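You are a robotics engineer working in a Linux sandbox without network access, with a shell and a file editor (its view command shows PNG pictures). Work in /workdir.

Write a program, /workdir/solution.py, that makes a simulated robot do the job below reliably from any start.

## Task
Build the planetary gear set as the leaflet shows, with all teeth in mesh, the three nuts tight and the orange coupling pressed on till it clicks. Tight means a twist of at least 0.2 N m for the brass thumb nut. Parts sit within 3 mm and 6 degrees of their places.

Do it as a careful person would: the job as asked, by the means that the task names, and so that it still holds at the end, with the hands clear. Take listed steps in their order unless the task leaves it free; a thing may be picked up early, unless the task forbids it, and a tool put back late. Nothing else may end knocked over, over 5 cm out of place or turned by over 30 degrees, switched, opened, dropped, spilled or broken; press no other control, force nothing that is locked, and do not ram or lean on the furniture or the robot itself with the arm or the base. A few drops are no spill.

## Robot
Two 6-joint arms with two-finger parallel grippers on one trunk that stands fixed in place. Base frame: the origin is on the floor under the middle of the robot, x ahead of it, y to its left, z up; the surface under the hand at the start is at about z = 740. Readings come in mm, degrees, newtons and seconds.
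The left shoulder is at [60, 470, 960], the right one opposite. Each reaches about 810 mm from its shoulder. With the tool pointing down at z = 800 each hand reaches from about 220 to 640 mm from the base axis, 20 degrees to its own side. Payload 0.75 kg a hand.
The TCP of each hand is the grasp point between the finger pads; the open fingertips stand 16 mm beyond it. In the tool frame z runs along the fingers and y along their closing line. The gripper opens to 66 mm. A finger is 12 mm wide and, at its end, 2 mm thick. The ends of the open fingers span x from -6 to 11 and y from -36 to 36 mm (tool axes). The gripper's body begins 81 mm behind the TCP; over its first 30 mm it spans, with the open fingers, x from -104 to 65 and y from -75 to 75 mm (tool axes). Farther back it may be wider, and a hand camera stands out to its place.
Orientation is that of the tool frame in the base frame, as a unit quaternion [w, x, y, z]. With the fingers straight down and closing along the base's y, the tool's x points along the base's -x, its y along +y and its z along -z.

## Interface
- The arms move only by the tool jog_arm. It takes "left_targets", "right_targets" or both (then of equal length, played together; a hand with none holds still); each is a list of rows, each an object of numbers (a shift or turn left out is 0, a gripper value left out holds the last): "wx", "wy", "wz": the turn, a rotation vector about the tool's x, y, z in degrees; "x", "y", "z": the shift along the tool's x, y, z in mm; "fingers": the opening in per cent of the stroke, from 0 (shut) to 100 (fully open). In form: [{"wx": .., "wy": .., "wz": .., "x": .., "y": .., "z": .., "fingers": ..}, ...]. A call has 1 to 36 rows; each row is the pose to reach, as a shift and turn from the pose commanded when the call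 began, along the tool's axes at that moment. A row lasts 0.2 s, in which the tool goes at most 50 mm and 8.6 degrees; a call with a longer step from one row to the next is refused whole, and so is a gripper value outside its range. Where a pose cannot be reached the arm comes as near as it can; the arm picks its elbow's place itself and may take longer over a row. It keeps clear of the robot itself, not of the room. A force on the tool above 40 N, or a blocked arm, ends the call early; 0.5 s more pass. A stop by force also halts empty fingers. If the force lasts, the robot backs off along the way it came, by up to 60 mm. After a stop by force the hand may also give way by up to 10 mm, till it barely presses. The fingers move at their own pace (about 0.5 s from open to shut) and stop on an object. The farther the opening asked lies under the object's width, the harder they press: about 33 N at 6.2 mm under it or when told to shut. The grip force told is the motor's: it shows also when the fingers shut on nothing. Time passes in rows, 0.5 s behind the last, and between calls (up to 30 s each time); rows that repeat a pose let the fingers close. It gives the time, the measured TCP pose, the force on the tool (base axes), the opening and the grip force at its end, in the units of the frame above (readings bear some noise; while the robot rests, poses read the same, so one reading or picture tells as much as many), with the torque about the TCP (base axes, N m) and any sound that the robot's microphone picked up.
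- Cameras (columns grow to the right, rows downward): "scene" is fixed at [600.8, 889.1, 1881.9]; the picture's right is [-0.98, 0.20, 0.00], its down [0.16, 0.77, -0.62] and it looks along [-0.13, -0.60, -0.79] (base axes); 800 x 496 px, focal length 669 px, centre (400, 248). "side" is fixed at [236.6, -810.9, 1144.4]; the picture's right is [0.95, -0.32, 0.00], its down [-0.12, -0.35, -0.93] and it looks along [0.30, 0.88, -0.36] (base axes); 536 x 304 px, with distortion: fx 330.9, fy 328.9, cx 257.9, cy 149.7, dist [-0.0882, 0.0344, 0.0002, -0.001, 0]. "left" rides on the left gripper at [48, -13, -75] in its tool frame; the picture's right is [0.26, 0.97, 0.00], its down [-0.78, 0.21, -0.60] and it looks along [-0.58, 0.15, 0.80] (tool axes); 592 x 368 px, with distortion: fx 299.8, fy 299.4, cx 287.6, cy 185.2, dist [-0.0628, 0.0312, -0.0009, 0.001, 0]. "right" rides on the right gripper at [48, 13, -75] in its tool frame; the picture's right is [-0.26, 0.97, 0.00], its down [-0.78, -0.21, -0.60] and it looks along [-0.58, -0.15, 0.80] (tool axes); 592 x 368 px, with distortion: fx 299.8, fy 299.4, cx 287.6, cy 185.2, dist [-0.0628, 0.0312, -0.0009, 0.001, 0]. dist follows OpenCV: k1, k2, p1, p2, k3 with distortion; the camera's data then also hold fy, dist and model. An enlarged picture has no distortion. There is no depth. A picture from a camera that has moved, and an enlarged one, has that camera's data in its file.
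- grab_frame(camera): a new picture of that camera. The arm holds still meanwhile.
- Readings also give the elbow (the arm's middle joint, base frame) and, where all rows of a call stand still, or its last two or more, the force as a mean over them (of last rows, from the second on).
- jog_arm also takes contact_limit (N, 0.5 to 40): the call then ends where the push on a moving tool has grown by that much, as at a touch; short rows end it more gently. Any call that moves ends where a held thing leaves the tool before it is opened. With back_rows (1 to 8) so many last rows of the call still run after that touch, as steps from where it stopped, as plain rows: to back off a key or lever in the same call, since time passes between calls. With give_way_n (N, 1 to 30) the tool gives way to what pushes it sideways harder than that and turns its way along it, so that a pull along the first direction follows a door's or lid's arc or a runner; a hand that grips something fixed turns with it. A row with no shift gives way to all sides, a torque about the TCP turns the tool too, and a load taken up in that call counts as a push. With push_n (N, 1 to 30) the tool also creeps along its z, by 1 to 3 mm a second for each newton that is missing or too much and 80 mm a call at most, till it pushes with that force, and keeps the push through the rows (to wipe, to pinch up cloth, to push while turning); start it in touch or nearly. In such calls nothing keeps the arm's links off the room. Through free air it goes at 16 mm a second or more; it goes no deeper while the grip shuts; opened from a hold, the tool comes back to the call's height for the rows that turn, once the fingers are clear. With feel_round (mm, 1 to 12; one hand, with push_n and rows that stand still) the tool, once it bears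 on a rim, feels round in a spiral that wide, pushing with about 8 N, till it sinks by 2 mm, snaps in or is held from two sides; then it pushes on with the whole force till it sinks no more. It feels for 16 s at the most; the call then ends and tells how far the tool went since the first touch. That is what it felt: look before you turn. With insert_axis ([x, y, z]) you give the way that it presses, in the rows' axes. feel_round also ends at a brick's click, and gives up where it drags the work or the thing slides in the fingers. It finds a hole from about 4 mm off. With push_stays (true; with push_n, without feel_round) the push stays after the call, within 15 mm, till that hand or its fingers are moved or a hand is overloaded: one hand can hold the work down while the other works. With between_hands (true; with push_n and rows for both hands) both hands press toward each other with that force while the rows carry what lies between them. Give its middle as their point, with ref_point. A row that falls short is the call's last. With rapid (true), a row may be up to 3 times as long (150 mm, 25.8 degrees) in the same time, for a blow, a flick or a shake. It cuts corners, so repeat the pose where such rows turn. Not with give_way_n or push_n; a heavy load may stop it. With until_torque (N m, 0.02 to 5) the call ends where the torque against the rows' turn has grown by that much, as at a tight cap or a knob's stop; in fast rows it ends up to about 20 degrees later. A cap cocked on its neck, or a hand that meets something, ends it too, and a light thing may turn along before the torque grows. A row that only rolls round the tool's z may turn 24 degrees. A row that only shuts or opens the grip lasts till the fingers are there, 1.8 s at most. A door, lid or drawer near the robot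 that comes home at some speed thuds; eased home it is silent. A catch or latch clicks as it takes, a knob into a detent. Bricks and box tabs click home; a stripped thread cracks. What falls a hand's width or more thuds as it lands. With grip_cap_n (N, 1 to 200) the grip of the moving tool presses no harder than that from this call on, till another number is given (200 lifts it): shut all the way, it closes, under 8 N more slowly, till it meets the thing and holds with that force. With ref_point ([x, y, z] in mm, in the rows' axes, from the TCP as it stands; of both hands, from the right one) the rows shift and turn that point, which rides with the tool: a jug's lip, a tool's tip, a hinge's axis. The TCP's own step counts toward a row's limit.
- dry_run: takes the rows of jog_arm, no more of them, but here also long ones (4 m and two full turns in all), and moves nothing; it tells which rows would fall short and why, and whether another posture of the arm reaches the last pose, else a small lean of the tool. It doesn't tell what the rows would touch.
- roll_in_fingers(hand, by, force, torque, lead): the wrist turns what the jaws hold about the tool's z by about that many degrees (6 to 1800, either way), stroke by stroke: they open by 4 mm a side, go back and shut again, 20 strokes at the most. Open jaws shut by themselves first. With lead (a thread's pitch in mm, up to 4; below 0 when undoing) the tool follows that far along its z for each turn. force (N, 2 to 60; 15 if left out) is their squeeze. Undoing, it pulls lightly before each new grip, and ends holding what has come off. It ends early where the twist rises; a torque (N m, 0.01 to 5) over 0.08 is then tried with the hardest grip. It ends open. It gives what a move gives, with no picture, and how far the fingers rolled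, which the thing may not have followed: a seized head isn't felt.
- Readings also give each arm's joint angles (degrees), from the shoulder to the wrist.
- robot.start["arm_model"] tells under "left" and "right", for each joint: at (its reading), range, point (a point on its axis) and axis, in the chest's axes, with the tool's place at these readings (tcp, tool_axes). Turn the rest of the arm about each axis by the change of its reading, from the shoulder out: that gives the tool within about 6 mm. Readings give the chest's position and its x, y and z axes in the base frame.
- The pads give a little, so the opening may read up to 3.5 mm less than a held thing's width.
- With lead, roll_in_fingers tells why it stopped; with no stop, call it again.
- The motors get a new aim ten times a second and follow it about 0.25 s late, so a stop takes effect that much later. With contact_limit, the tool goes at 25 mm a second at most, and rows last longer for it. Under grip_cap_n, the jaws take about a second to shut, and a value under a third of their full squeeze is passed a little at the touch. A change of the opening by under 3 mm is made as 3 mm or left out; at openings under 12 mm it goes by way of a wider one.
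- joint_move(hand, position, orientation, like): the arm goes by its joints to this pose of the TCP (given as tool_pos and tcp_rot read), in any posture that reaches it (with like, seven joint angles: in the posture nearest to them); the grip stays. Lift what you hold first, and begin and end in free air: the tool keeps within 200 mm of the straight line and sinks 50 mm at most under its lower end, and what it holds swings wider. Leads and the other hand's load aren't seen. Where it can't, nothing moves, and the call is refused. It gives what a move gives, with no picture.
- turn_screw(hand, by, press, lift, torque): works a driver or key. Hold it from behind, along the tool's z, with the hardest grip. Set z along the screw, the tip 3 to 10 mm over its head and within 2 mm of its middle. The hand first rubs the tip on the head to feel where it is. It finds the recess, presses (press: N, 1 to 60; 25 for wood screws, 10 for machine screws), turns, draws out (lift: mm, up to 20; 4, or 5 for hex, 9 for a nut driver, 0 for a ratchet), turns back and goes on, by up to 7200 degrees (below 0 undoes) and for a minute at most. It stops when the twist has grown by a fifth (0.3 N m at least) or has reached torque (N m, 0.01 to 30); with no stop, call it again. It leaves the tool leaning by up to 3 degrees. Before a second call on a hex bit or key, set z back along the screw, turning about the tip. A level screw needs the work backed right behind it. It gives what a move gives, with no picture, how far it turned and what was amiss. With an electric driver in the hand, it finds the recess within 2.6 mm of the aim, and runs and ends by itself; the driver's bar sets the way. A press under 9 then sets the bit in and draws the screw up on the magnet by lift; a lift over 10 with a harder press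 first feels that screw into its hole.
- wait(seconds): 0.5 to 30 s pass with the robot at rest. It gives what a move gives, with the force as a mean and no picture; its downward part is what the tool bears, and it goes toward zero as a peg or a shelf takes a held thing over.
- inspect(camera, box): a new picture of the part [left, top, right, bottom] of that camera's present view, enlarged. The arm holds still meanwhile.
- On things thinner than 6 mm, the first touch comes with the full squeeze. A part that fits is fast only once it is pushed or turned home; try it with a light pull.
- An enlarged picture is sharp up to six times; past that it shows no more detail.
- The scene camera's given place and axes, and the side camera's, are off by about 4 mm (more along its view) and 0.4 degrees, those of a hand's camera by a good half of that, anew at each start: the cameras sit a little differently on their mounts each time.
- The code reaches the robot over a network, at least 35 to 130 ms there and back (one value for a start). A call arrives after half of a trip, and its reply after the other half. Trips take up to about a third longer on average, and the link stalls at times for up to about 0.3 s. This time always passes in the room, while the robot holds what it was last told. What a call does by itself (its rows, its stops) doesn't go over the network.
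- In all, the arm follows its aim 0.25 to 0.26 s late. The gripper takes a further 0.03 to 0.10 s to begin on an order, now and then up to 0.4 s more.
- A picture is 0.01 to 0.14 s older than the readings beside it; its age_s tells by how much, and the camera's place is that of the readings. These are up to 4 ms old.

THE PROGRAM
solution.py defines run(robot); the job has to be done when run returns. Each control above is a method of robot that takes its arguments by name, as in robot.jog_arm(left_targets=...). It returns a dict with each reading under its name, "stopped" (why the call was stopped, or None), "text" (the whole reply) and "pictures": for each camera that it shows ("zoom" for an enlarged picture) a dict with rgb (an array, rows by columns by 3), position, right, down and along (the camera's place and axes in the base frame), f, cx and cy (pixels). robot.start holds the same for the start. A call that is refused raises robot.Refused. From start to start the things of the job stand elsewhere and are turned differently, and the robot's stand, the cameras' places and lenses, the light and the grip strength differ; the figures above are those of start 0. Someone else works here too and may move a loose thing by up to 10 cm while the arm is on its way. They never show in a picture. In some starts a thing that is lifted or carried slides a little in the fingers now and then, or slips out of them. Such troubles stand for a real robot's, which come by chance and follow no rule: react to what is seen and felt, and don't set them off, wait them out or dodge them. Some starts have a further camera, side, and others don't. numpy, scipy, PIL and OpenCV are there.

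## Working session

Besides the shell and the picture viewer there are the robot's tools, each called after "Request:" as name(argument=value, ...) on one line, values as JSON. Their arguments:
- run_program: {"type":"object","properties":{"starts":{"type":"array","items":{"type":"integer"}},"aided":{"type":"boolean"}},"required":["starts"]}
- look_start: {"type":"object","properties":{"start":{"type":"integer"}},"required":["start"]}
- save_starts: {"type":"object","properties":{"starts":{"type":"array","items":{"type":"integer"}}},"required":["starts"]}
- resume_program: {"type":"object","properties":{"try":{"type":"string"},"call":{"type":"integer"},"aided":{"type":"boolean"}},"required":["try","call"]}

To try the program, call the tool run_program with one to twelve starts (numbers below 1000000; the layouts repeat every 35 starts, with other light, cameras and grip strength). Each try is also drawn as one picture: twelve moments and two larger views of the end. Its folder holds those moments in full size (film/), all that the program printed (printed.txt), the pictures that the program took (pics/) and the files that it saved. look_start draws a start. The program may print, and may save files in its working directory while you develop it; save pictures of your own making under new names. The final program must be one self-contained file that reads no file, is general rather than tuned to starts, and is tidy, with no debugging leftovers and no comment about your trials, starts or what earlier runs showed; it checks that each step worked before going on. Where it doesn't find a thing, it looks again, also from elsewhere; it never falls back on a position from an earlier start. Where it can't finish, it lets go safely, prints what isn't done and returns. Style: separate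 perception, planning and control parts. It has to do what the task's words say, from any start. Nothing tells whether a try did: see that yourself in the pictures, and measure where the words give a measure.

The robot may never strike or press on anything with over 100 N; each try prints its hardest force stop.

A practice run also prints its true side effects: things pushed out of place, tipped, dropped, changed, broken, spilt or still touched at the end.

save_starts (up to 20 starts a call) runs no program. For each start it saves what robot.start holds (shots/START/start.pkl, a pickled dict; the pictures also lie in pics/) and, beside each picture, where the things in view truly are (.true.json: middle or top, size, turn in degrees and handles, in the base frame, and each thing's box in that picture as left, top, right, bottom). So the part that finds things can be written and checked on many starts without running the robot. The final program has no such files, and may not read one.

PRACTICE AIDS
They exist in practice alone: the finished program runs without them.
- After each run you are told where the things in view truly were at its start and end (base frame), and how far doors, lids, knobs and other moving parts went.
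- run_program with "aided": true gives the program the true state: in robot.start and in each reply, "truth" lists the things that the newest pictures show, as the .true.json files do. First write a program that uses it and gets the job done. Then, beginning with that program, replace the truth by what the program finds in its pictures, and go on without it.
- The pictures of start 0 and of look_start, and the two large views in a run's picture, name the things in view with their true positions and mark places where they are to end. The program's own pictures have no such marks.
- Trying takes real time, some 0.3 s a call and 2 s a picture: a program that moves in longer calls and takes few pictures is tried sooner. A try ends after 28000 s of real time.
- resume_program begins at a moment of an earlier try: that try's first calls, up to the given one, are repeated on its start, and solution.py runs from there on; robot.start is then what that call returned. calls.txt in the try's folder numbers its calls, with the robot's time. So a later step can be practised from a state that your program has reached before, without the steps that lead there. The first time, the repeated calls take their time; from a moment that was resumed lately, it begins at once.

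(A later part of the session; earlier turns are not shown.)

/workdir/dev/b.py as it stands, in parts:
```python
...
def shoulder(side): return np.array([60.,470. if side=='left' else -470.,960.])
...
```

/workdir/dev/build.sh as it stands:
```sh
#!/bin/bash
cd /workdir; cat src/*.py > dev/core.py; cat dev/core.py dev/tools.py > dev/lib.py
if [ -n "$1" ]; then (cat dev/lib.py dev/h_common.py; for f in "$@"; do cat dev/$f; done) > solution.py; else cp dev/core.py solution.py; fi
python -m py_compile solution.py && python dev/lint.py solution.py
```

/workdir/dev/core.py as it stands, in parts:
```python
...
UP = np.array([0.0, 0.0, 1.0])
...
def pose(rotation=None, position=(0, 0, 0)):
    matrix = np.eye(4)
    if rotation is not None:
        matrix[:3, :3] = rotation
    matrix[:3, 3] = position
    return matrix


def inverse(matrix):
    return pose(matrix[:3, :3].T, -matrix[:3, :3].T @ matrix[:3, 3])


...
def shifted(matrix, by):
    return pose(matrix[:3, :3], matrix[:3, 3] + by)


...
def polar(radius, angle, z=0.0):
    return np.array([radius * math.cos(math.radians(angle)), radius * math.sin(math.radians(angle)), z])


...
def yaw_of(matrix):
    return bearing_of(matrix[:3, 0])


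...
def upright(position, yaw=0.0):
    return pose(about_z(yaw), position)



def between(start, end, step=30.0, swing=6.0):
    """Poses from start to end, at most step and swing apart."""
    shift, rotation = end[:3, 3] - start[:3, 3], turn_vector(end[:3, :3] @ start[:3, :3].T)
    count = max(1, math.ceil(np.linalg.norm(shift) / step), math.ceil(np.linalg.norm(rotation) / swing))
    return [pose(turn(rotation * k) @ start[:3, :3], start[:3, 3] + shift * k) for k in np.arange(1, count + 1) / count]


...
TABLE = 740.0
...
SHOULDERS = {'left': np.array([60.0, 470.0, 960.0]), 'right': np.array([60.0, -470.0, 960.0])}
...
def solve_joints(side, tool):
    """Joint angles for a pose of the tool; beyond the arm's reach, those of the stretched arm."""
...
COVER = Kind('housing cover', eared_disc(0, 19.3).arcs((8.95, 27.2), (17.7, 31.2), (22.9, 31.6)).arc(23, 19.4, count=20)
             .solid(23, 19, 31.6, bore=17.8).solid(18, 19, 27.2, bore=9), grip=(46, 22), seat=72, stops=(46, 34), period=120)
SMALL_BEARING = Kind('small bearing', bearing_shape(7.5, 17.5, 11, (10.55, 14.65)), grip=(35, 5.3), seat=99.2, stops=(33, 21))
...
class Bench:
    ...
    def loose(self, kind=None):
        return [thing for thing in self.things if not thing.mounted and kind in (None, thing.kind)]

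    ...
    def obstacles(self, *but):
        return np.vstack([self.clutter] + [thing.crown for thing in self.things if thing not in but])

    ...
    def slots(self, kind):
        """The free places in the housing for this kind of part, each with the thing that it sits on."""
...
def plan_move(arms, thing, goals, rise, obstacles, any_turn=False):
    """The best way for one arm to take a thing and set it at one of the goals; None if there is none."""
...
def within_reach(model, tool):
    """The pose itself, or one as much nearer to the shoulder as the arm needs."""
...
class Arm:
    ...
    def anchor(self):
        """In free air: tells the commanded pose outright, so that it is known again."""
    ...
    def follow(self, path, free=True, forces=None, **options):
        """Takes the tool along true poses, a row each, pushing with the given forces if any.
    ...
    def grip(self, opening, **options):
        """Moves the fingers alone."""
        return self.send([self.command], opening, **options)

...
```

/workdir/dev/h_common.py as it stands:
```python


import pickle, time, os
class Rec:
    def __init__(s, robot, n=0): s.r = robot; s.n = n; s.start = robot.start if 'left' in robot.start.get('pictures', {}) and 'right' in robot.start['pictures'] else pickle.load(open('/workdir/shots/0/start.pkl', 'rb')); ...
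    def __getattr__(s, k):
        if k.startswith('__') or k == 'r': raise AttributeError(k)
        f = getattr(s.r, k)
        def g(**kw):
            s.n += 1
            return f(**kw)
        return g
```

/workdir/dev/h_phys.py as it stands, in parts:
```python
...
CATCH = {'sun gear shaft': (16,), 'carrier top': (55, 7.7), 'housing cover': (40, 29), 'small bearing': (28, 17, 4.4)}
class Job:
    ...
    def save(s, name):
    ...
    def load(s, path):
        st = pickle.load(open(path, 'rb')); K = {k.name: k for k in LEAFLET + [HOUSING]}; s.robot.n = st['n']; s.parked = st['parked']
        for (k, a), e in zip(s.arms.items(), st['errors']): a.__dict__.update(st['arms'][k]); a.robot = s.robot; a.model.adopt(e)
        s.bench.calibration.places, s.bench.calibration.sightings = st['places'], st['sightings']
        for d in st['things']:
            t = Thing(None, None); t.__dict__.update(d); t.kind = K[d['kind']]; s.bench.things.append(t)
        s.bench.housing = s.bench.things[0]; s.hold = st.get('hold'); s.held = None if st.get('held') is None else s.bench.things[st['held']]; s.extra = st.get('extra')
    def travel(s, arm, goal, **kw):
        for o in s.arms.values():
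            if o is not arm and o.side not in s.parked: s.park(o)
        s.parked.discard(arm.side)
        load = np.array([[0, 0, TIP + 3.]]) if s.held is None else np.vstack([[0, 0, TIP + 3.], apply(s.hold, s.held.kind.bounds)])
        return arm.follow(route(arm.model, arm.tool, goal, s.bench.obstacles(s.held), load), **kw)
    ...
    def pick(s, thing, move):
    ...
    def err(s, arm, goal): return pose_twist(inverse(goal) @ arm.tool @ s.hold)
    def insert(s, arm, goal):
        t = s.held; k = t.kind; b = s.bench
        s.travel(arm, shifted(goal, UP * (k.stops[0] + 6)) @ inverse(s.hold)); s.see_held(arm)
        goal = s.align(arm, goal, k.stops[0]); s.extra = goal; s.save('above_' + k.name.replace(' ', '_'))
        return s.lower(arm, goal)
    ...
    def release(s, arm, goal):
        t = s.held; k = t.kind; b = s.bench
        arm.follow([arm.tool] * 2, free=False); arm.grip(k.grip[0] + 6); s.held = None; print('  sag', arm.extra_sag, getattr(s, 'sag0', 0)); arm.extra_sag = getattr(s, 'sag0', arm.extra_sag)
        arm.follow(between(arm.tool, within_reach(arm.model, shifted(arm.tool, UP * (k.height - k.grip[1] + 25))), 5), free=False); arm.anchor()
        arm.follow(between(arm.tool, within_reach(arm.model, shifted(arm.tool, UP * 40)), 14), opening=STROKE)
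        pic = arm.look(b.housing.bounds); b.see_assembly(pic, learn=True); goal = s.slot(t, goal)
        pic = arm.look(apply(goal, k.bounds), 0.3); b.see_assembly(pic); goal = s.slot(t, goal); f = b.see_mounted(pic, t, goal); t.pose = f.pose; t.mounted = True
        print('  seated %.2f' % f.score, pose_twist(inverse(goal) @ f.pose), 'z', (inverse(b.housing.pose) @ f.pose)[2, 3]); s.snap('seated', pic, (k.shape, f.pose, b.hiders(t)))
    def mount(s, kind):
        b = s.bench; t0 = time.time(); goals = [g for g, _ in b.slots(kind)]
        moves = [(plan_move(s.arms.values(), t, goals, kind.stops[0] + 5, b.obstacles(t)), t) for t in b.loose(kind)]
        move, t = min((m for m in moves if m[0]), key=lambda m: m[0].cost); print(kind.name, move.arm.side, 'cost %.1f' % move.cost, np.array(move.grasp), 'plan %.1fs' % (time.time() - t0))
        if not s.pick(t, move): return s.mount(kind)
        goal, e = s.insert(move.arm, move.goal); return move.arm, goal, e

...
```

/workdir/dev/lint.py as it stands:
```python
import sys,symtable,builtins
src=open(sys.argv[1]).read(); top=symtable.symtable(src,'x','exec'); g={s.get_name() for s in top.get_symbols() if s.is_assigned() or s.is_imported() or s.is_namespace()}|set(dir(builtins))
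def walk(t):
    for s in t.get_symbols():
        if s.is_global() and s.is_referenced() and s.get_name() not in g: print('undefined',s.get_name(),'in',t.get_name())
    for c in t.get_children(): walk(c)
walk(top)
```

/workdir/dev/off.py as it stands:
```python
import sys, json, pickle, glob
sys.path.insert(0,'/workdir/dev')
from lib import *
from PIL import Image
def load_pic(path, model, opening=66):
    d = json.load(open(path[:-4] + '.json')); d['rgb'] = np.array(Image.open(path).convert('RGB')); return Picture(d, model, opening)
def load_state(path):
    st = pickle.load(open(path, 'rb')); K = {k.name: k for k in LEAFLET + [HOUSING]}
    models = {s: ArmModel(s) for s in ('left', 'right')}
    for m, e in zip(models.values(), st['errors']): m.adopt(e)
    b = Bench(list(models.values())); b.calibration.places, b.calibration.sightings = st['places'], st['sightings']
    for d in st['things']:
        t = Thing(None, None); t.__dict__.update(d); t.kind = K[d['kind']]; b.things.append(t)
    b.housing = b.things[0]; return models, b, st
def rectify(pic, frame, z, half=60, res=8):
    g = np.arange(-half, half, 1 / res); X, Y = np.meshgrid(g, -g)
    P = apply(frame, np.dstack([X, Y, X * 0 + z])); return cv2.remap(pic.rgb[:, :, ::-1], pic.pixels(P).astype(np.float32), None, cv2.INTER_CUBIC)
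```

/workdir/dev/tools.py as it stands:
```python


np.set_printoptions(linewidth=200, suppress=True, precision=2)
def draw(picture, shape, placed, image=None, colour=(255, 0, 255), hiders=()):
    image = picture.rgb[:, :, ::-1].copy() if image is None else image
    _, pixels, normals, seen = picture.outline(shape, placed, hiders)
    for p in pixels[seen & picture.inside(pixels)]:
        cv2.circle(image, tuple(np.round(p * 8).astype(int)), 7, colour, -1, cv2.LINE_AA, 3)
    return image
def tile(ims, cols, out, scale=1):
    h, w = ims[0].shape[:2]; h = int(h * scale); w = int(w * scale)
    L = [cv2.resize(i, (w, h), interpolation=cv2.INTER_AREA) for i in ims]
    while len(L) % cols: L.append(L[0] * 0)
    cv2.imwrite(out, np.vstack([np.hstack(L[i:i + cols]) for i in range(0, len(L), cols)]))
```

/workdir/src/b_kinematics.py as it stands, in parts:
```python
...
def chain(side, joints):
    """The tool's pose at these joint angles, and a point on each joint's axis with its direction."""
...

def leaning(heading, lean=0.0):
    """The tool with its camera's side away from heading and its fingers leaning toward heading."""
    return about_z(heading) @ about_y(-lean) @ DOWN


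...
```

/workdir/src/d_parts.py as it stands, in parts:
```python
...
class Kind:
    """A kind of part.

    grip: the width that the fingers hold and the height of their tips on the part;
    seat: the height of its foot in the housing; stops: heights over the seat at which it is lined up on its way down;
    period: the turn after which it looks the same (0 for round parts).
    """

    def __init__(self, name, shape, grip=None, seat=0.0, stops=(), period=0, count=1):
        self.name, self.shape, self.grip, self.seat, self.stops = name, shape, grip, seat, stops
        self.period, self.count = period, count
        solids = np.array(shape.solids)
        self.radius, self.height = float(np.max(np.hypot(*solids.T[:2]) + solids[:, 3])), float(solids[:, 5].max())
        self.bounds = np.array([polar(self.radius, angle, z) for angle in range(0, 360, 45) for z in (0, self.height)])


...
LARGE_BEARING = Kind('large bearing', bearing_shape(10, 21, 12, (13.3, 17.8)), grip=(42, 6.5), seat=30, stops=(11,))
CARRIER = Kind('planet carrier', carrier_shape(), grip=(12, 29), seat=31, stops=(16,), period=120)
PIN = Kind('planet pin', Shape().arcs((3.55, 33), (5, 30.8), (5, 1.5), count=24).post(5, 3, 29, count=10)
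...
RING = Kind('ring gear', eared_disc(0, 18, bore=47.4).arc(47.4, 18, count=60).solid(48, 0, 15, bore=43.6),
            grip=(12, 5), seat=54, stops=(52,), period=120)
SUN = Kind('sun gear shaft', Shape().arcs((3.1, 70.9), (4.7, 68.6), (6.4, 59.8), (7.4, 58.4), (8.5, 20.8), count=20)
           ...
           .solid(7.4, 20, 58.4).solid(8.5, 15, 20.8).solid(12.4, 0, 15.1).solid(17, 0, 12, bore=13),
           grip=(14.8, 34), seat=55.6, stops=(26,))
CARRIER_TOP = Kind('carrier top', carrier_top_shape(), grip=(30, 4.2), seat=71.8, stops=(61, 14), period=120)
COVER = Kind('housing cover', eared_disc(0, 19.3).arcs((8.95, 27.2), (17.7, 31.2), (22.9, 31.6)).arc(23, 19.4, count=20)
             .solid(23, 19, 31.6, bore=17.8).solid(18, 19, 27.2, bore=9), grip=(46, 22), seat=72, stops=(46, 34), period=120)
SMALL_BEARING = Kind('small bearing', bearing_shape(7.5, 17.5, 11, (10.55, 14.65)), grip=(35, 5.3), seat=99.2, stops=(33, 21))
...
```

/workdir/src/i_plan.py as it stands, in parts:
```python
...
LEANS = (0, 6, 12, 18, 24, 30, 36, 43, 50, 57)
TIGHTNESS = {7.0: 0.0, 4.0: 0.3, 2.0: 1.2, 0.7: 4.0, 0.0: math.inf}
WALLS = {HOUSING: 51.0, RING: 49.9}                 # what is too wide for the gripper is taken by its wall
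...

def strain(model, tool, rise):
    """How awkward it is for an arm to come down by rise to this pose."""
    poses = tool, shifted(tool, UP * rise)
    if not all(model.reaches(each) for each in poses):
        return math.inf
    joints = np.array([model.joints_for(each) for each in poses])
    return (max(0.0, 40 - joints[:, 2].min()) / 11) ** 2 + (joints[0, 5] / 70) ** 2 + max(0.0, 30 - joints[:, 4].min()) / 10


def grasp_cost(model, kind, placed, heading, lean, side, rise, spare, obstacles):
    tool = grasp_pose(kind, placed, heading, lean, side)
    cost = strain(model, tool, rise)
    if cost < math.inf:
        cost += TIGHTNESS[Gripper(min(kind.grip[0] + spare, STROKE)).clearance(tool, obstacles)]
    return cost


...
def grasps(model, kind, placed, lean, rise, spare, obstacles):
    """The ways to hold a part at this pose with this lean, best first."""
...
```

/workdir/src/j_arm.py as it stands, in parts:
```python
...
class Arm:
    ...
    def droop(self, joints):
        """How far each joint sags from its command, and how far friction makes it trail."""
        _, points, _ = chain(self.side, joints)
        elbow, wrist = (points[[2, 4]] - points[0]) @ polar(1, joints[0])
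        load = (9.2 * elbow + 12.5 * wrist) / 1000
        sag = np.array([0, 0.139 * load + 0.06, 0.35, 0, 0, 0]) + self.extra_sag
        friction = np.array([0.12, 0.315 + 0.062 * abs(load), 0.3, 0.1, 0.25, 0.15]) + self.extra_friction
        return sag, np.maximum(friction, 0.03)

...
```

```bash
cd /workdir; cat > dev/r6.py <<'E'
def set_down(j, t, move):
    arm = move.arm; k = t.kind; goal = move.goal
    j.travel(arm, shifted(goal, UP * 25) @ inverse(j.hold))
    arm.follow(between(arm.tool, shifted(goal, UP * -3) @ inverse(j.hold), 4), free=False); print('  set', j.err(arm, goal), arm.force)
    arm.follow([arm.tool] * 2, free=False); t.pose = upright([*(arm.tool @ j.hold)[:2, 3], TABLE], yaw_of(arm.tool @ j.hold)); arm.grip(k.grip[0] + 10); j.held = None; arm.extra_sag = j.sag0
    arm.follow(between(arm.tool, within_reach(arm.model, shifted(arm.tool, UP * 50)), 8), free=False); arm.anchor()
def relay(j, t, side, spot):
    b = j.bench
    for i in range(3):
        move = plan_move([j.arms[side]], t, [upright([*spot, TABLE])], 30, b.obstacles(t), any_turn=True); print('relay', move.cost, move.grasp)
        if j.pick(t, move): break
    set_down(j, t, move)
def run(robot):
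    j = Job(Rec(robot)); j.load('/workdir/runs/027_start0/carrier_top.pkl'); b = j.bench; j.held = None
    t = b.loose(COVER)[0]; relay(j, t, 'right', (375, -70)); j.save('relayed')
    for i in range(3):
        move = plan_move([j.arms['left']], t, [g for g, _ in b.slots(COVER)], 51, b.obstacles(t)); print(move.cost, move.grasp)
        if j.pick(t, move): break
    goal, e = j.insert(move.arm, move.goal); j.release(move.arm, goal); j.save('cover')
    if abs(e[2]) > 4: return
    CATCH['small bearing'] = (28, 17)
    arm, goal, e = j.mount(SMALL_BEARING); j.release(arm, goal); j.save('small')
E
dev/build.sh h_phys.py r6.py
```

```text
(no output)
```

Request:
resume_program(try="027_start0", call=439)

```text
start 0: the program ran to its end; ended at 668 s after 50 calls; force stops 6, the hardest at 40 N; side effects: none; picture: runs/031_start0/film.png
truly, at the start (base frame, mm): gear housing middle [489.0, 44.0, 790.0], turned -92.0 degrees; large bearing middle [431.0, 230.0, 746.0], turned -111.0 degrees; planet carrier middle [472.0, 442.0, 762.0], turned 176.0 degrees; planet pin middle [543.0, 169.0, 756.0], turned -72.0 degrees; bronze bush middle [491.0, 276.0, 749.0], turned 170.0 degrees; planet gear middle [297.0, 392.0, 748.0], turned -13.0 degrees; planet pin middle [671.0, 353.0, 756.0], turned -100.0 degrees; bronze bush middle [373.0, 359.0, 749.0], turned -44.0 degrees; planet gear middle [324.0, -14.0, 748.0], turned -109.0 degrees; planet pin middle [438.0, 351.0, 756.0], turned 20.0 degrees; bronze bush middle [477.0, 369.0, 749.0], turned 54.0 degrees; planet gear middle [404.0, 308.0, 748.0], turned 176.0 degrees; ring gear middle [522.0, -142.0, 749.0], turned 6.0 degrees; sun gear shaft middle [278.0, 331.0, 775.0], turned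 134.0 degrees; carrier top middle [599.0, -301.0, 745.0], turned 168.0 degrees; housing cover middle [318.0, -160.0, 756.0], turned -86.0 degrees
truly, at the end (base frame, mm): gear housing middle [437.0, 108.0, 790.0], turned -92.0 degrees; large bearing middle [437.0, 104.0, 776.0], turned -107.0 degrees; planet carrier middle [436.0, 112.0, 793.0], turned 91.0 degrees; planet pin middle [463.0, 90.0, 802.0], turned -77.0 degrees; bronze bush middle [436.0, 134.0, 803.0], turned 135.0 degrees; planet gear middle [411.0, 89.0, 804.0], turned -4.0 degrees; planet pin middle [411.0, 89.0, 802.0], turned -147.0 degrees; bronze bush middle [411.0, 88.0, 803.0], turned -90.0 degrees; planet gear middle [436.0, 134.0, 804.0], turned -77.0 degrees; planet pin middle [436.0, 134.0, 803.0], turned -13.0 degrees; planet gear middle [463.0, 90.0, 804.0], turned 165.0 degrees; ring gear middle [429.0, 100.0, 803.0], turned 28.0 degrees; sun gear shaft middle [436.0, 105.0, 831.0], turned 116.0 degrees; carrier top middle [430.0, 100.0, 816.0], turned -148.0 degrees; housing cover middle [408.0, -40.0, 756.0], turned -73.0 degrees; small bearing middle [514.0, -257.0, 745.0], turned 87.0 degrees
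relay 7.711840083075246e-06 Grasp(cost=np.float64(3.3570632685120627e-07), heading=np.float64(50.0454639407837), lean=0, side=0)
 found 0.80 [-0.66 -0.74 -0.5 ]
 grasp err [-0.18  1.3   0.1 ] [-0.18  1.3   0.1 ] width 45.4 F 32.8 moved [-0.14 -0.13 -0.26]
  held 0.75 n138 [-0.5   0.29 -0.26  0.51  0.23 -0.01]
 lifted None 45.4 [  2.1   0.4 -10.1]
  set [ 1.45 -0.87 -0.82 -0.22 -0.45  0.18] [-1.6 -2.3  4.4]
saved relayed call 451 t 525.9
1.706260751137484 Grasp(cost=np.float64(0.16779740736218085), heading=np.float64(-44.89542022041721), lean=12, side=0)
 found 0.83 [-0.24  0.56 -0.4 ]
 grasp err [-0.74  0.99 -1.57] [ 0.26 -0.63 -0.28] width 45.4 F 33.5 moved [ 0.49 -0.11 -0.09]
  held 0.73 n162 [ 0.29 -0.3  -0.18 -0.04 -0.32 -0.25]
 lifted None 45.4 [ 2.3 -4.4 -9.5]
  held 0.73 n162 [ 0.01  0.01 -0.02  0.   -0.02 -0.  ]
  align 0.46 [168.8  -58.2  -46.13  -1.97   2.31   7.88]
  align 0.42 [166.24 -59.71 -52.31  -2.15   2.82   7.8 ]
  align 0.58 [164.49 -59.4  -51.76  -2.17   3.07   7.8 ]
  align 0.31 [162.76 -60.04 -54.45  -2.18   3.27   7.65]
  align 0.00 [158.46 -61.31 -58.51  -2.57   3.73   7.61]
saved above_housing_cover call 472 t 625.1
  catch 40 stopped in row 7 (left hand): the held thing left the tool; the commanded pose is now the measured one [35.8  -9.43 33.65  0.78 -1.51  1.62] [ 0.7 -1.   1.6]
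  catch 29 None [ 5.89  5.3  38.13  1.74 -1.29 -0.05] [ 10.2 -10.   -1.6]
  work 1.5 4 None [-0.01  0.74 40.49  0.24  0.12 -0.09] [-1.2  1.6  0.3]
  held 0.32 n92 [ 2.29  1.75 -3.39  3.97 -4.9  -0.82]
  work 3.0 6 None [-1.34 -1.79 33.61 -0.34  0.5  -0.19] [-3.   2.1 -1.8]
  held 0.30 n94 [-4.17 -3.65  1.37 -7.39  8.69 -0.84]
  work 3.0 9 None [-1.97 -2.17 30.83 -0.4   0.93 -0.01] [-1.9  0.3  1.2]
  held 0.33 n97 [ 3.74  2.67 -3.25  4.46 -6.18 -0.25]
  sag [ 0.09  0.25  0.46 -0.03 -0.14  0.04] [ 0.08 -0.2   0.44  0.03 -0.37 -0.05]
  seated 0.33 [ 0.43 -0.11 11.04 -1.04  0.46 -0.08] z 83.04375324284842
saved cover call 489 t 667.5
```

```bash
cd /workdir; cat dev/plan_view.py; ls shots/0/pics; python - <<'E'
import json,numpy as np,glob
for i in range(35):
    T={}
    for f in glob.glob(f'shots/{i}/pics/*.true.json'):
        for t in json.load(open(f))['things']: T[(t['name'],tuple(t['centre']))]=t
    g=lambda n:[t for t in T.values() if t['name']==n]
    s=f'{i:2d} n={len(T)} '
    for n in ('gear housing','ring gear','housing cover'):
        for t in g(n):
            c=t['centre']; s+=f"{n[:5]} ({c[0]:.0f},{c[1]:.0f}) y{t['yaw']:.0f} L{np.hypot(c[0]-60,c[1]-470):.0f} R{np.hypot(c[0]-60,c[1]+470):.0f} | "
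    print(s)
E
```

```text
import json,cv2,numpy as np,pickle,sys
sys.path.insert(0,'dev')
S=0.42
X0,X1,Y0,Y1=150,850,-650,750
def topview(i):
    s=pickle.load(open(f'shots/{i}/start.pkl','rb')); p=s['pictures']['scene']
    xs=X1-np.arange(int((X1-X0)*S))/S; ys=Y1-np.arange(int((Y1-Y0)*S))/S
    X,Y=np.meshgrid(xs,ys,indexing='ij'); d=np.stack([X,Y,np.full_like(X,745)],-1)-p['position']
    z=d@p['along']; u=d@p['right']/z*p['f']+p['cx']; v=d@p['down']/z*p['f']+p['cy']
    im=cv2.remap(p['rgb'][:,:,::-1],u.astype(np.float32),v.astype(np.float32),cv2.INTER_LINEAR)
    px=lambda x,y:(int((Y1-y)*S),int((X1-x)*S))
    for t in json.load(open(f'shots/{i}/pics/000_scene.true.json'))['things']:
        cv2.circle(im,px(*t['centre'][:2]),int(max(t['size'][:2])/2*S)+2,(255,0,255),1)
    for y in (470,-470): cv2.circle(im,px(60,y),int(590*S),(0,255,255),1)
    cv2.putText(im,str(i),(5,20),0,0.7,(0,0,255),2)
    return im
L=[topview(i) for i in map(int,sys.argv[1:])]
cv2.imwrite('v/a.png',np.vstack([np.hstack(L[k:k+3]) for k in range(0,len(L),3)]))
000_left.json
000_left.png
000_left.true.json
000_right.json
000_right.png
000_right.true.json
000_scene.json
000_scene.png
000_scene.true.json
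000_side.json
000_side.png
000_side.true.json
 0 n=16 gear  (489,44) y-92 L605 R670 | ring  (522,-142) y6 L767 R567 | housi (318,-160) y-86 L681 R403 | 
 1 n=16 gear  (481,157) y-93 L525 R755 | ring  (546,-64) y13 L722 R633 | housi (347,-86) y148 L626 R479 | 
 2 n=16 gear  (502,111) y-89 L569 R730 | ring  (541,-70) y6 L723 R626 | housi (355,-117) y-86 L657 R460 | 
 3 n=16 gear  (573,16) y94 L685 R707 | ring  (585,-199) y-109 L850 R591 | housi (386,-244) y-80 L785 R397 | 
 4 n=16 gear  (538,54) y-179 L634 R709 | ring  (528,-143) y-72 L771 R571 | housi (357,-205) y-91 L737 R398 | 
 5 n=16 gear  (516,-10) y-83 L662 R648 | ring  (555,-187) y-89 L823 R570 | housi (360,-264) y79 L793 R364 | 
 6 n=16 gear  (504,49) y-94 L612 R683 | ring  (572,-165) y0 L816 R596 | housi (388,-160) y-89 L710 R451 | 
 7 n=16 gear  (503,134) y3 L556 R749 | ring  (525,-35) y-90 L686 R637 | housi (362,-110) y-80 L654 R470 | 
 8 n=16 gear  (447,3) y-88 L607 R611 | ring  (532,-184) y-92 L807 R552 | housi (355,-201) y-97 L733 R399 | 
 9 n=16 gear  (505,218) y93 L511 R819 | ring  (529,24) y3 L647 R681 | housi (346,16) y-103 L537 R564 | 
10 n=16 gear  (472,23) y-86 L608 R642 | ring  (512,-171) y172 L784 R542 | housi (330,-160) y-84 L685 R411 | 
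11 n=16 gear  (485,154) y-90 L530 R755 | ring  (537,-40) y-87 L698 R642 | housi (358,-73) y-93 L619 R496 | 
12 n=16 gear  (522,156) y19 L559 R778 | ring  (506,-44) y-90 L681 R617 | housi (355,-65) y-90 L611 R501 | 
13 n=16 gear  (506,130) y89 L561 R748 | ring  (575,-35) y-90 L721 R674 | housi (404,-109) y23 L673 R499 | 
14 n=16 gear  (456,91) y83 L548 R687 | ring  (538,-135) y-61 L771 R584 | housi (355,-115) y-90 L655 R462 | 
15 n=16 gear  (538,95) y-87 L608 R740 | ring  (653,-111) y179 L830 R693 | housi (439,-108) y-94 L691 R524 | 
16 n=16 gear  (484,-35) y-84 L659 R607 | ring  (509,-230) y-89 L832 R509 | housi (336,-247) y-70 L768 R355 | 
17 n=16 gear  (486,-68) y-85 L686 R586 | ring  (502,-495) y179 L1061 R443 | housi (479,-310) y-122 L885 R449 | 
18 n=16 gear  (609,64) y144 L683 R766 | ring  (617,-150) y-93 L833 R642 | housi (453,-148) y-87 L732 R508 | 
19 n=16 gear  (486,63) y-1 L589 R682 | ring  (545,-109) y-93 L755 R605 | housi (346,-178) y-82 L708 R409 | 
20 n=16 gear  (492,167) y-87 L528 R770 | ring  (532,-20) y-81 L680 R652 | housi (341,-44) y-55 L586 R510 | 
21 n=16 gear  (445,100) y-95 L534 R688 | ring  (469,-107) y-85 L707 R547 | housi (310,-117) y-88 L638 R433 | 
22 n=16 gear  (481,50) y1 L595 R669 | ring  (520,-147) y172 L770 R562 | housi (338,-156) y178 L685 R419 | 
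23 n=16 gear  (484,49) y-88 L598 R670 | ring  (536,-167) y-2 L795 R564 | housi (333,-171) y62 L697 R405 | 
24 n=16 gear  (508,100) y-18 L581 R725 | ring  (504,-105) y-92 L726 R575 | housi (330,-137) y82 L664 R429 | 
25 n=16 gear  (476,-56) y-94 L671 R587 | ring  (504,-300) y1 L889 R475 | housi (334,-294) y-83 L812 R326 | 
26 n=16 gear  (505,-49) y-91 L684 R613 | ring  (516,-265) y-88 L865 R500 | housi (330,-265) y39 L783 R339 | 
27 n=16 gear  (531,-8) y-95 L671 R660 | ring  (570,-195) y-90 L838 R579 | housi (419,-193) y-91 L754 R453 | 
28 n=16 gear  (499,10) y-90 L636 R650 | ring  (536,-199) y-165 L821 R548 | housi (366,-202) y-90 L738 R407 | 
29 n=16 gear  (514,133) y163 L565 R755 | ring  (549,-104) y103 L754 R611 | housi (353,-55) y-85 L601 R508 | 
30 n=16 gear  (490,-14) y-91 L647 R627 | ring  (540,-210) y-142 L832 R546 | housi (323,-240) y-91 L757 R349 | 
31 n=16 gear  (518,43) y-83 L626 R688 | ring  (539,-315) y-66 L920 R503 | housi (363,-188) y-85 L724 R414 | 
32 n=16 gear  (555,8) y-90 L677 R688 | ring  (601,-210) y87 L869 R600 | housi (426,-189) y-73 L754 R461 | 
33 n=16 gear  (492,153) y-92 L536 R758 | ring  (537,-21) y-86 L685 R655 | housi (340,-49) y-85 L590 R506 | 
34 n=16 gear  (497,108) y-87 L567 R725 | ring  (503,-191) y-168 L796 R524 | housi (320,-114) y-162 L639 R441 | 
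```

```bash
cd /workdir; python dev/plan_view.py 1 3 9 13 15 16 17 18 20 25 29 33
```

```text
(no output)
```

View /workdir/v/a.png

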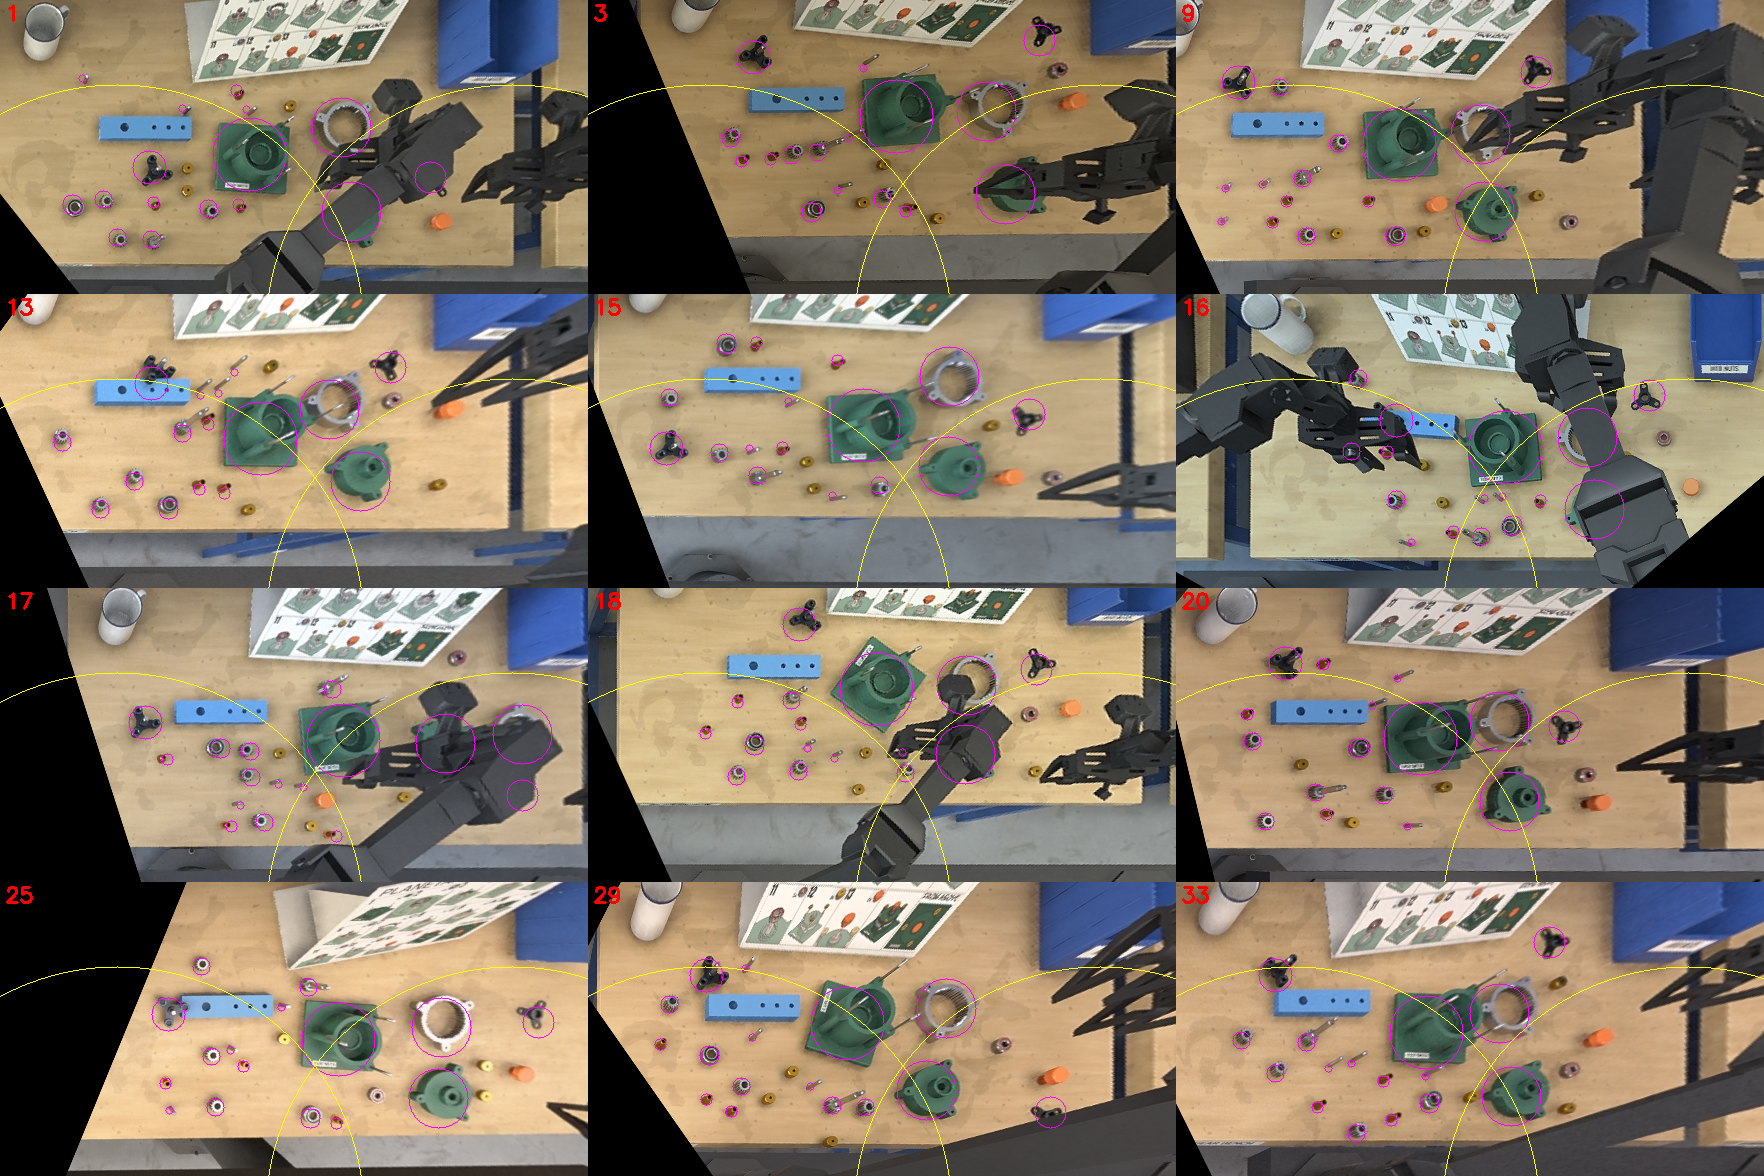

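```bash
cd /workdir; python - <<'E'
import re
p='src/d_parts.py'; s=open(p).read()
s=s.replace("""    period: the turn after which it looks the same (0 for round parts).
""","""    period: the turn after which it looks the same (0 for round parts); weight: in newtons.
""")
s=s.replace("period=0, count=1):","period=0, count=1, weight=0.8):").replace("self.period, self.count = period, count","self.period, self.count, self.weight = period, count, weight")
s=s.replace("stops=(16,), period=120)","stops=(16,), period=120, weight=1.9)").replace("stops=(52,), period=120)","stops=(52,), period=120, weight=5.8)").replace("seat=55.6, stops=(26,))","seat=55.6, stops=(26,), weight=1.8)").replace("stops=(46, 34), period=120)","stops=(46, 34), period=120, weight=3.4)")
open(p,'w').write(s)
p='src/b_kinematics.py'; s=open(p).read()
s=s.replace('''def leaning(''','''def shoulder_load(side, joints, weight=0.0):
    """The torque, in N m, with which the arm and a weight in its hand bear on the shoulder."""
    tool, points, _ = chain(side, joints)
    return np.array([points[2], points[4], tool[:3, 3]] - points[0]) @ polar(1, joints[0]) @ [9.2, 12.5, weight] / 1000


def leaning(''')
open(p,'w').write(s)
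p='src/j_arm.py'; s=open(p).read()
s=s.replace('''        _, points, _ = chain(self.side, joints)
        elbow, wrist = (points[[2, 4]] - points[0]) @ polar(1, joints[0])
        load = (9.2 * elbow + 12.5 * wrist) / 1000
''','''        load = shoulder_load(self.side, joints)
''')
open(p,'w').write(s)
p='src/i_plan.py'; s=open(p).read()
s=s.replace('''def strain(model, tool, rise):
    """How awkward it is for an arm to come down by rise to this pose."""''','''def strain(model, tool, rise, weight):
    """How awkward it is for an arm to take a weight up and down by rise over this pose."""''')
s=s.replace('''    return (max(0.0, 40 - joints[:, 2].min()) / 11) ** 2''','''    load = max(shoulder_load(model.side, each, weight) for each in joints)
    if load > MOST_LOAD:
        return math.inf
    return (max(0.0, load - MOST_LOAD + 0.9) / 0.5) ** 2 + (max(0.0, 40 - joints[:, 2].min()) / 11) ** 2''')
s=s.replace("cost = strain(model, tool, rise)","cost = strain(model, tool, rise, kind.weight)")
s=s.replace("TIGHTNESS =","MOST_LOAD = 11.3                                    # N m; the shoulder lifts little more than this\nTIGHTNESS =")
open(p,'w').write(s)
E
cat > dev/r7.py <<'E'
def run(robot):
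    j = Job(Rec(robot)); j.load('/workdir/runs/031_start0/relayed.pkl'); b = j.bench; j.held = None
    t = b.loose(COVER)[0]
    for i in range(3):
        move = plan_move([j.arms['left']], t, [g for g, _ in b.slots(COVER)], 51, b.obstacles(t)); print(move.cost, move.grasp)
        if j.pick(t, move): break
    goal, e = j.insert(move.arm, move.goal); j.release(move.arm, goal); j.save('cover')
    if abs(e[2]) > 4: return
    CATCH['small bearing'] = (28, 17)
    arm, goal, e = j.mount(SMALL_BEARING); j.release(arm, goal); j.save('small')
E
dev/build.sh h_phys.py r7.py; cat > dev/t.py <<'E'
from off import *
m,b,st=load_state('/workdir/runs/031_start0/relayed.pkl')
class A: 
    def __init__(s,k): s.side=k; s.model=m[k]
t=b.loose(COVER)[0]; print(t.position)
mv=plan_move([A('left')], t, [g for g, _ in b.slots(COVER)], 51, b.obstacles(t)); print(mv and (mv.cost,mv.grasp))
for lean in LEANS: 
    g=grasps(m['left'],COVER,t.pose,lean,40,12,b.obstacles(t)); print(lean,g[:1])
E
cd dev; python t.py
```

```text
[374.09 -71.74 740.  ]
(np.float64(7.139956631199798), Grasp(cost=np.float64(2.778719676731895), heading=np.float64(-59.89542022041721), lean=30, side=0))
0 []
6 []
12 []
18 []
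24 []
30 [Grasp(cost=np.float64(2.778719676731895), heading=np.float64(-59.89542022041721), lean=30, side=0)]
36 [Grasp(cost=np.float64(2.2749851567543096), heading=np.float64(-44.89542022041721), lean=36, side=0)]
43 [Grasp(cost=np.float64(2.6694544078699254), heading=np.float64(-29.895420220417208), lean=43, side=0)]
50 [Grasp(cost=np.float64(2.8080663975287385), heading=np.float64(-29.895420220417208), lean=50, side=0)]
57 [Grasp(cost=np.float64(3.5335364374499134), heading=np.float64(-29.895420220417208), lean=57, side=0)]
```

```bash
cd /workdir/dev; cat > t.py <<'E'
from off import *
for z in (755,800,900):
  print('z',z)
  for r in (480,510,540,570,600,630,660,690,720):
    s=f'{r}: '
    for lean in (0,12,18,24,30,36,43,50):
        q=solve_joints('right',pose(leaning(20,lean),SHOULDERS['right']+polar(r,20,z-960)))
        s+=f'{shoulder_load("right",q):5.1f}/{q[2]:3.0f} ' if q[2]>19 else '    -     '
    print(s, ' ring limit %.1f cover %.1f'%(11.8-5.8*r/1000,11.8-3.4*r/1000))
E
python t.py
```

```text
z 755
480:   8.3/ 86   7.6/ 98   7.3/104   7.0/109   6.7/113   6.5/117   6.3/121   6.2/124   ring limit 9.0 cover 10.2
510:   8.8/ 77   8.1/ 90   7.8/ 96   7.5/101   7.2/106   7.0/110   6.8/114   6.6/117   ring limit 8.8 cover 10.1
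540:   9.3/ 65   8.6/ 80   8.3/ 87   8.0/ 93   7.7/ 98   7.5/102   7.2/107   7.1/110   ring limit 8.7 cover 10.0
570:   9.8/ 51   9.1/ 70   8.8/ 77   8.5/ 84   8.2/ 89   8.0/ 94   7.7/ 99   7.5/102   ring limit 8.5 cover 9.9
600:  10.3/ 27   9.6/ 57   9.3/ 66   9.0/ 73   8.7/ 80   8.4/ 85   8.2/ 90   8.0/ 94   ring limit 8.3 cover 9.8
630:     -      10.1/ 39   9.8/ 52   9.5/ 61   9.2/ 69   8.9/ 75   8.7/ 81   8.5/ 85   ring limit 8.1 cover 9.7
660:     -         -      10.3/ 29  10.0/ 45   9.7/ 56   9.4/ 63   9.1/ 70   8.9/ 76   ring limit 8.0 cover 9.6
690:     -         -         -         -      10.2/ 37   9.9/ 48   9.6/ 58   9.4/ 64   ring limit 7.8 cover 9.5
720:     -         -         -         -         -      10.3/ 20  10.1/ 40   9.8/ 50   ring limit 7.6 cover 9.4
z 800
480:   8.1/ 86   7.4/ 98   7.0/104   6.7/109   6.5/113   6.2/118   6.0/122   5.9/126   ring limit 9.0 cover 10.2
510:   8.6/ 76   7.9/ 90   7.6/ 96   7.3/101   7.0/106   6.7/110   6.5/115   6.3/119   ring limit 8.8 cover 10.1
540:   9.2/ 65   8.4/ 80   8.1/ 87   7.8/ 93   7.5/ 98   7.3/103   7.0/108   6.8/112   ring limit 8.7 cover 10.0
570:   9.7/ 50   9.0/ 69   8.6/ 77   8.3/ 84   8.0/ 89   7.8/ 95   7.5/100   7.3/104   ring limit 8.5 cover 9.9
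600:  10.3/ 25   9.5/ 56   9.2/ 66   8.8/ 73   8.5/ 80   8.3/ 86   8.0/ 91   7.8/ 96   ring limit 8.3 cover 9.8
630:     -      10.1/ 38   9.7/ 51   9.4/ 61   9.1/ 69   8.8/ 76   8.5/ 82   8.3/ 87   ring limit 8.1 cover 9.7
660:     -         -      10.2/ 28   9.9/ 45   9.6/ 56   9.3/ 64   9.0/ 72   8.8/ 77   ring limit 8.0 cover 9.6
690:     -         -         -         -      10.1/ 37   9.8/ 49   9.5/ 59   9.3/ 66   ring limit 7.8 cover 9.5
720:     -         -         -         -         -      10.3/ 23  10.0/ 42   9.8/ 52   ring limit 7.6 cover 9.4
z 900
480:   7.8/ 80   7.0/ 93   6.6/ 99   6.3/104   5.9/109   5.7/114   5.4/120   5.2/124   ring limit 9.0 cover 10.2
510:   8.4/ 70   7.6/ 84   7.2/ 90   6.8/ 96   6.5/102   6.2/107   5.9/113   5.7/118   ring limit 8.8 cover 10.1
540:   9.0/ 57   8.2/ 74   7.8/ 81   7.4/ 88   7.1/ 94   6.8/100   6.5/105   6.3/110   ring limit 8.7 cover 10.0
570:   9.6/ 40   8.8/ 63   8.4/ 71   8.0/ 79   7.7/ 85   7.4/ 91   7.1/ 97   6.8/103   ring limit 8.5 cover 9.9
600:     -       9.4/ 48   9.0/ 59   8.6/ 68   8.3/ 76   8.0/ 82   7.6/ 89   7.4/ 95   ring limit 8.3 cover 9.8
630:     -      10.0/ 21   9.6/ 43   9.2/ 55   8.8/ 64   8.5/ 72   8.2/ 80   8.0/ 86   ring limit 8.1 cover 9.7
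660:     -         -         -       9.8/ 36   9.4/ 50   9.1/ 60   8.8/ 69   8.5/ 76   ring limit 8.0 cover 9.6
690:     -         -         -         -      10.1/ 26   9.7/ 44   9.3/ 56   9.1/ 65   ring limit 7.8 cover 9.5
720:     -         -         -         -         -         -       9.9/ 37   9.6/ 50   ring limit 7.6 cover 9.4
```

Request:
resume_program(try="031_start0", call=451)

```text
start 0: the program ran to its end; ended at 674 s after 51 calls; force stops 0; side effects: none; picture: runs/032_start0/film.png
truly, at the start (base frame, mm): gear housing middle [489.0, 44.0, 790.0], turned -92.0 degrees; large bearing middle [431.0, 230.0, 746.0], turned -111.0 degrees; planet carrier middle [472.0, 442.0, 762.0], turned 176.0 degrees; planet pin middle [543.0, 169.0, 756.0], turned -72.0 degrees; bronze bush middle [491.0, 276.0, 749.0], turned 170.0 degrees; planet gear middle [297.0, 392.0, 748.0], turned -13.0 degrees; planet pin middle [671.0, 353.0, 756.0], turned -100.0 degrees; bronze bush middle [373.0, 359.0, 749.0], turned -44.0 degrees; planet gear middle [324.0, -14.0, 748.0], turned -109.0 degrees; planet pin middle [438.0, 351.0, 756.0], turned 20.0 degrees; bronze bush middle [477.0, 369.0, 749.0], turned 54.0 degrees; planet gear middle [404.0, 308.0, 748.0], turned 176.0 degrees; ring gear middle [522.0, -142.0, 749.0], turned 6.0 degrees; sun gear shaft middle [278.0, 331.0, 775.0], turned 134.0 degrees; carrier top middle [599.0, -301.0, 745.0], turned 168.0 degrees; housing cover middle [318.0, -160.0, 756.0], turned -86.0 degrees
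truly, at the end (base frame, mm): gear housing middle [437.0, 108.0, 790.0], turned -92.0 degrees; planet gear middle [463.0, 90.0, 804.0], turned 165.0 degrees; ring gear middle [428.0, 100.0, 803.0], turned 28.0 degrees; sun gear shaft middle [437.0, 105.0, 831.0], turned 115.0 degrees; carrier top middle [430.0, 100.0, 816.0], turned -148.0 degrees; housing cover middle [438.0, 114.0, 828.0], turned -92.0 degrees; small bearing middle [437.0, 104.0, 844.0], turned 178.0 degrees; brass thumb nut middle [254.0, -33.0, 747.0], turned -85.0 degrees; brass thumb nut middle [279.0, 245.0, 747.0], turned -58.0 degrees; brass thumb nut middle [329.0, 39.0, 747.0], turned -81.0 degrees; drive coupling middle [300.0, -342.0, 753.0], turned -90.0 degrees; parts block middle [550.0, 312.0, 748.0], turned -90.0 degrees; leaflet middle [771.0, 31.0, 873.0], turned -91.0 degrees
7.139956631199798 Grasp(cost=np.float64(2.778719676731895), heading=np.float64(-59.89542022041721), lean=30, side=0)
 found 0.84 [-0.09  0.9  -0.49]
 grasp err [-0.46  0.24  0.03] [-0.46  0.24  0.03] width 45.4 F 33.1 moved [ 0.74 -0.54  0.09]
  held 0.78 n159 [ 0.22 -0.31 -0.34  0.09 -0.23 -0.26]
 lifted None 45.4 [ 2.4 -3.7 -9.7]
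  held 0.78 n159 [-0.08 -0.04  0.01 -0.01  0.02 -0.02]
  align 0.00 [-1.56  0.63 52.44  0.15  0.13 -0.3 ]
  align 0.00 [ 0.07 -0.63 48.7   0.13 -0.19  0.07]
saved above_housing_cover call 464 t 620.7
  catch 40 None [ 0.34  0.06 34.23  0.04 -0.13 -0.03] [ 0.8 -0.2  0.4]
  catch 29 None [ 0.46  0.26 24.1  -0.03 -0.18  0.06] [ 0.3 -0.3  1. ]
  down None [ 0.69 -0.02 13.18  0.13 -0.18 -0.14] [0.3 0.3 1.9]
  down None [ 0.34 -0.36  2.06  0.1  -0.23 -0.22] [ 2.2 -1.2  1.2]
  down None [ 0.51  0.54 -0.41  0.14 -0.31 -0.06] [-0.2  1.1  4.1]
  held 0.73 n127 [-0.17 -0.08 -0.04 -0.2   0.41 -0.1 ]
  home [ 0.51  0.09 -0.47  0.01  0.13  0.09]
  sag [0.05 0.23 0.52 0.02 0.02 0.24] [ 0.04 -0.21  0.4   0.03  0.    0.22]
  seated 0.90 [-0.17 -0.29 -0.98 -0.23  0.35  0.55] z 71.0216604011207
saved cover call 477 t 635.9
small bearing right cost 7.4 [  1.82 -19.52  30.     0.  ] plan 0.1s
 found 0.86 [-0.55  0.94 -0.32]
 grasp err [-0.57 -0.64 -0.17] [-0.57 -0.64 -0.17] width 33.3 F 32.9 moved [ 0.94 -0.01 -0.13]
  held 0.88 n162 [-0.35  0.49 -0.1  -0.1  -0.18  0.02]
 lifted None 33.3 [ 4.7  2.3 -7.7]
  held 0.86 n163 [-0.11  0.05 -0.02  0.    0.05  0.01]
  align 0.58 [-0.75  0.02 38.53 -0.19  0.32  0.33]
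  align 0.62 [-0.12  0.27 32.65 -0.17  0.21  0.14]
saved above_small_bearing call 490 t 640.9
  catch 28 None [-1.17  0.57 16.12 -0.01  0.27 -0.05] [6.2 7.7 1.2]
  catch 17 None [-0.43  0.2  11.   -0.23  0.15  0.03] [-0.8 -0.1  1.7]
  down None [ 0.16 -0.46  3.39 -0.37 -0.09  0.05] [ 0.6 -0.2  6.4]
  down None [ 0.33 -0.79  3.2  -0.4  -0.24  0.05] [-1.6 -2.1  7.3]
  held 0.86 n138 [ 0.01  0.   -0.   -0.   -0.05 -0.  ]
  home [ 0.7  -0.59  3.32 -0.48 -0.33  0.14]
  sag [ 0.22  0.17  0.55  0.13 -0.14 -0.03] [ 0.23  0.2   0.16 -0.39 -0.03  0.23]
  seated 0.87 [-1.11  0.38  0.19 -0.04 -0.29 -0.  ] z 99.38675495965288
saved small call 502 t 640.9
```

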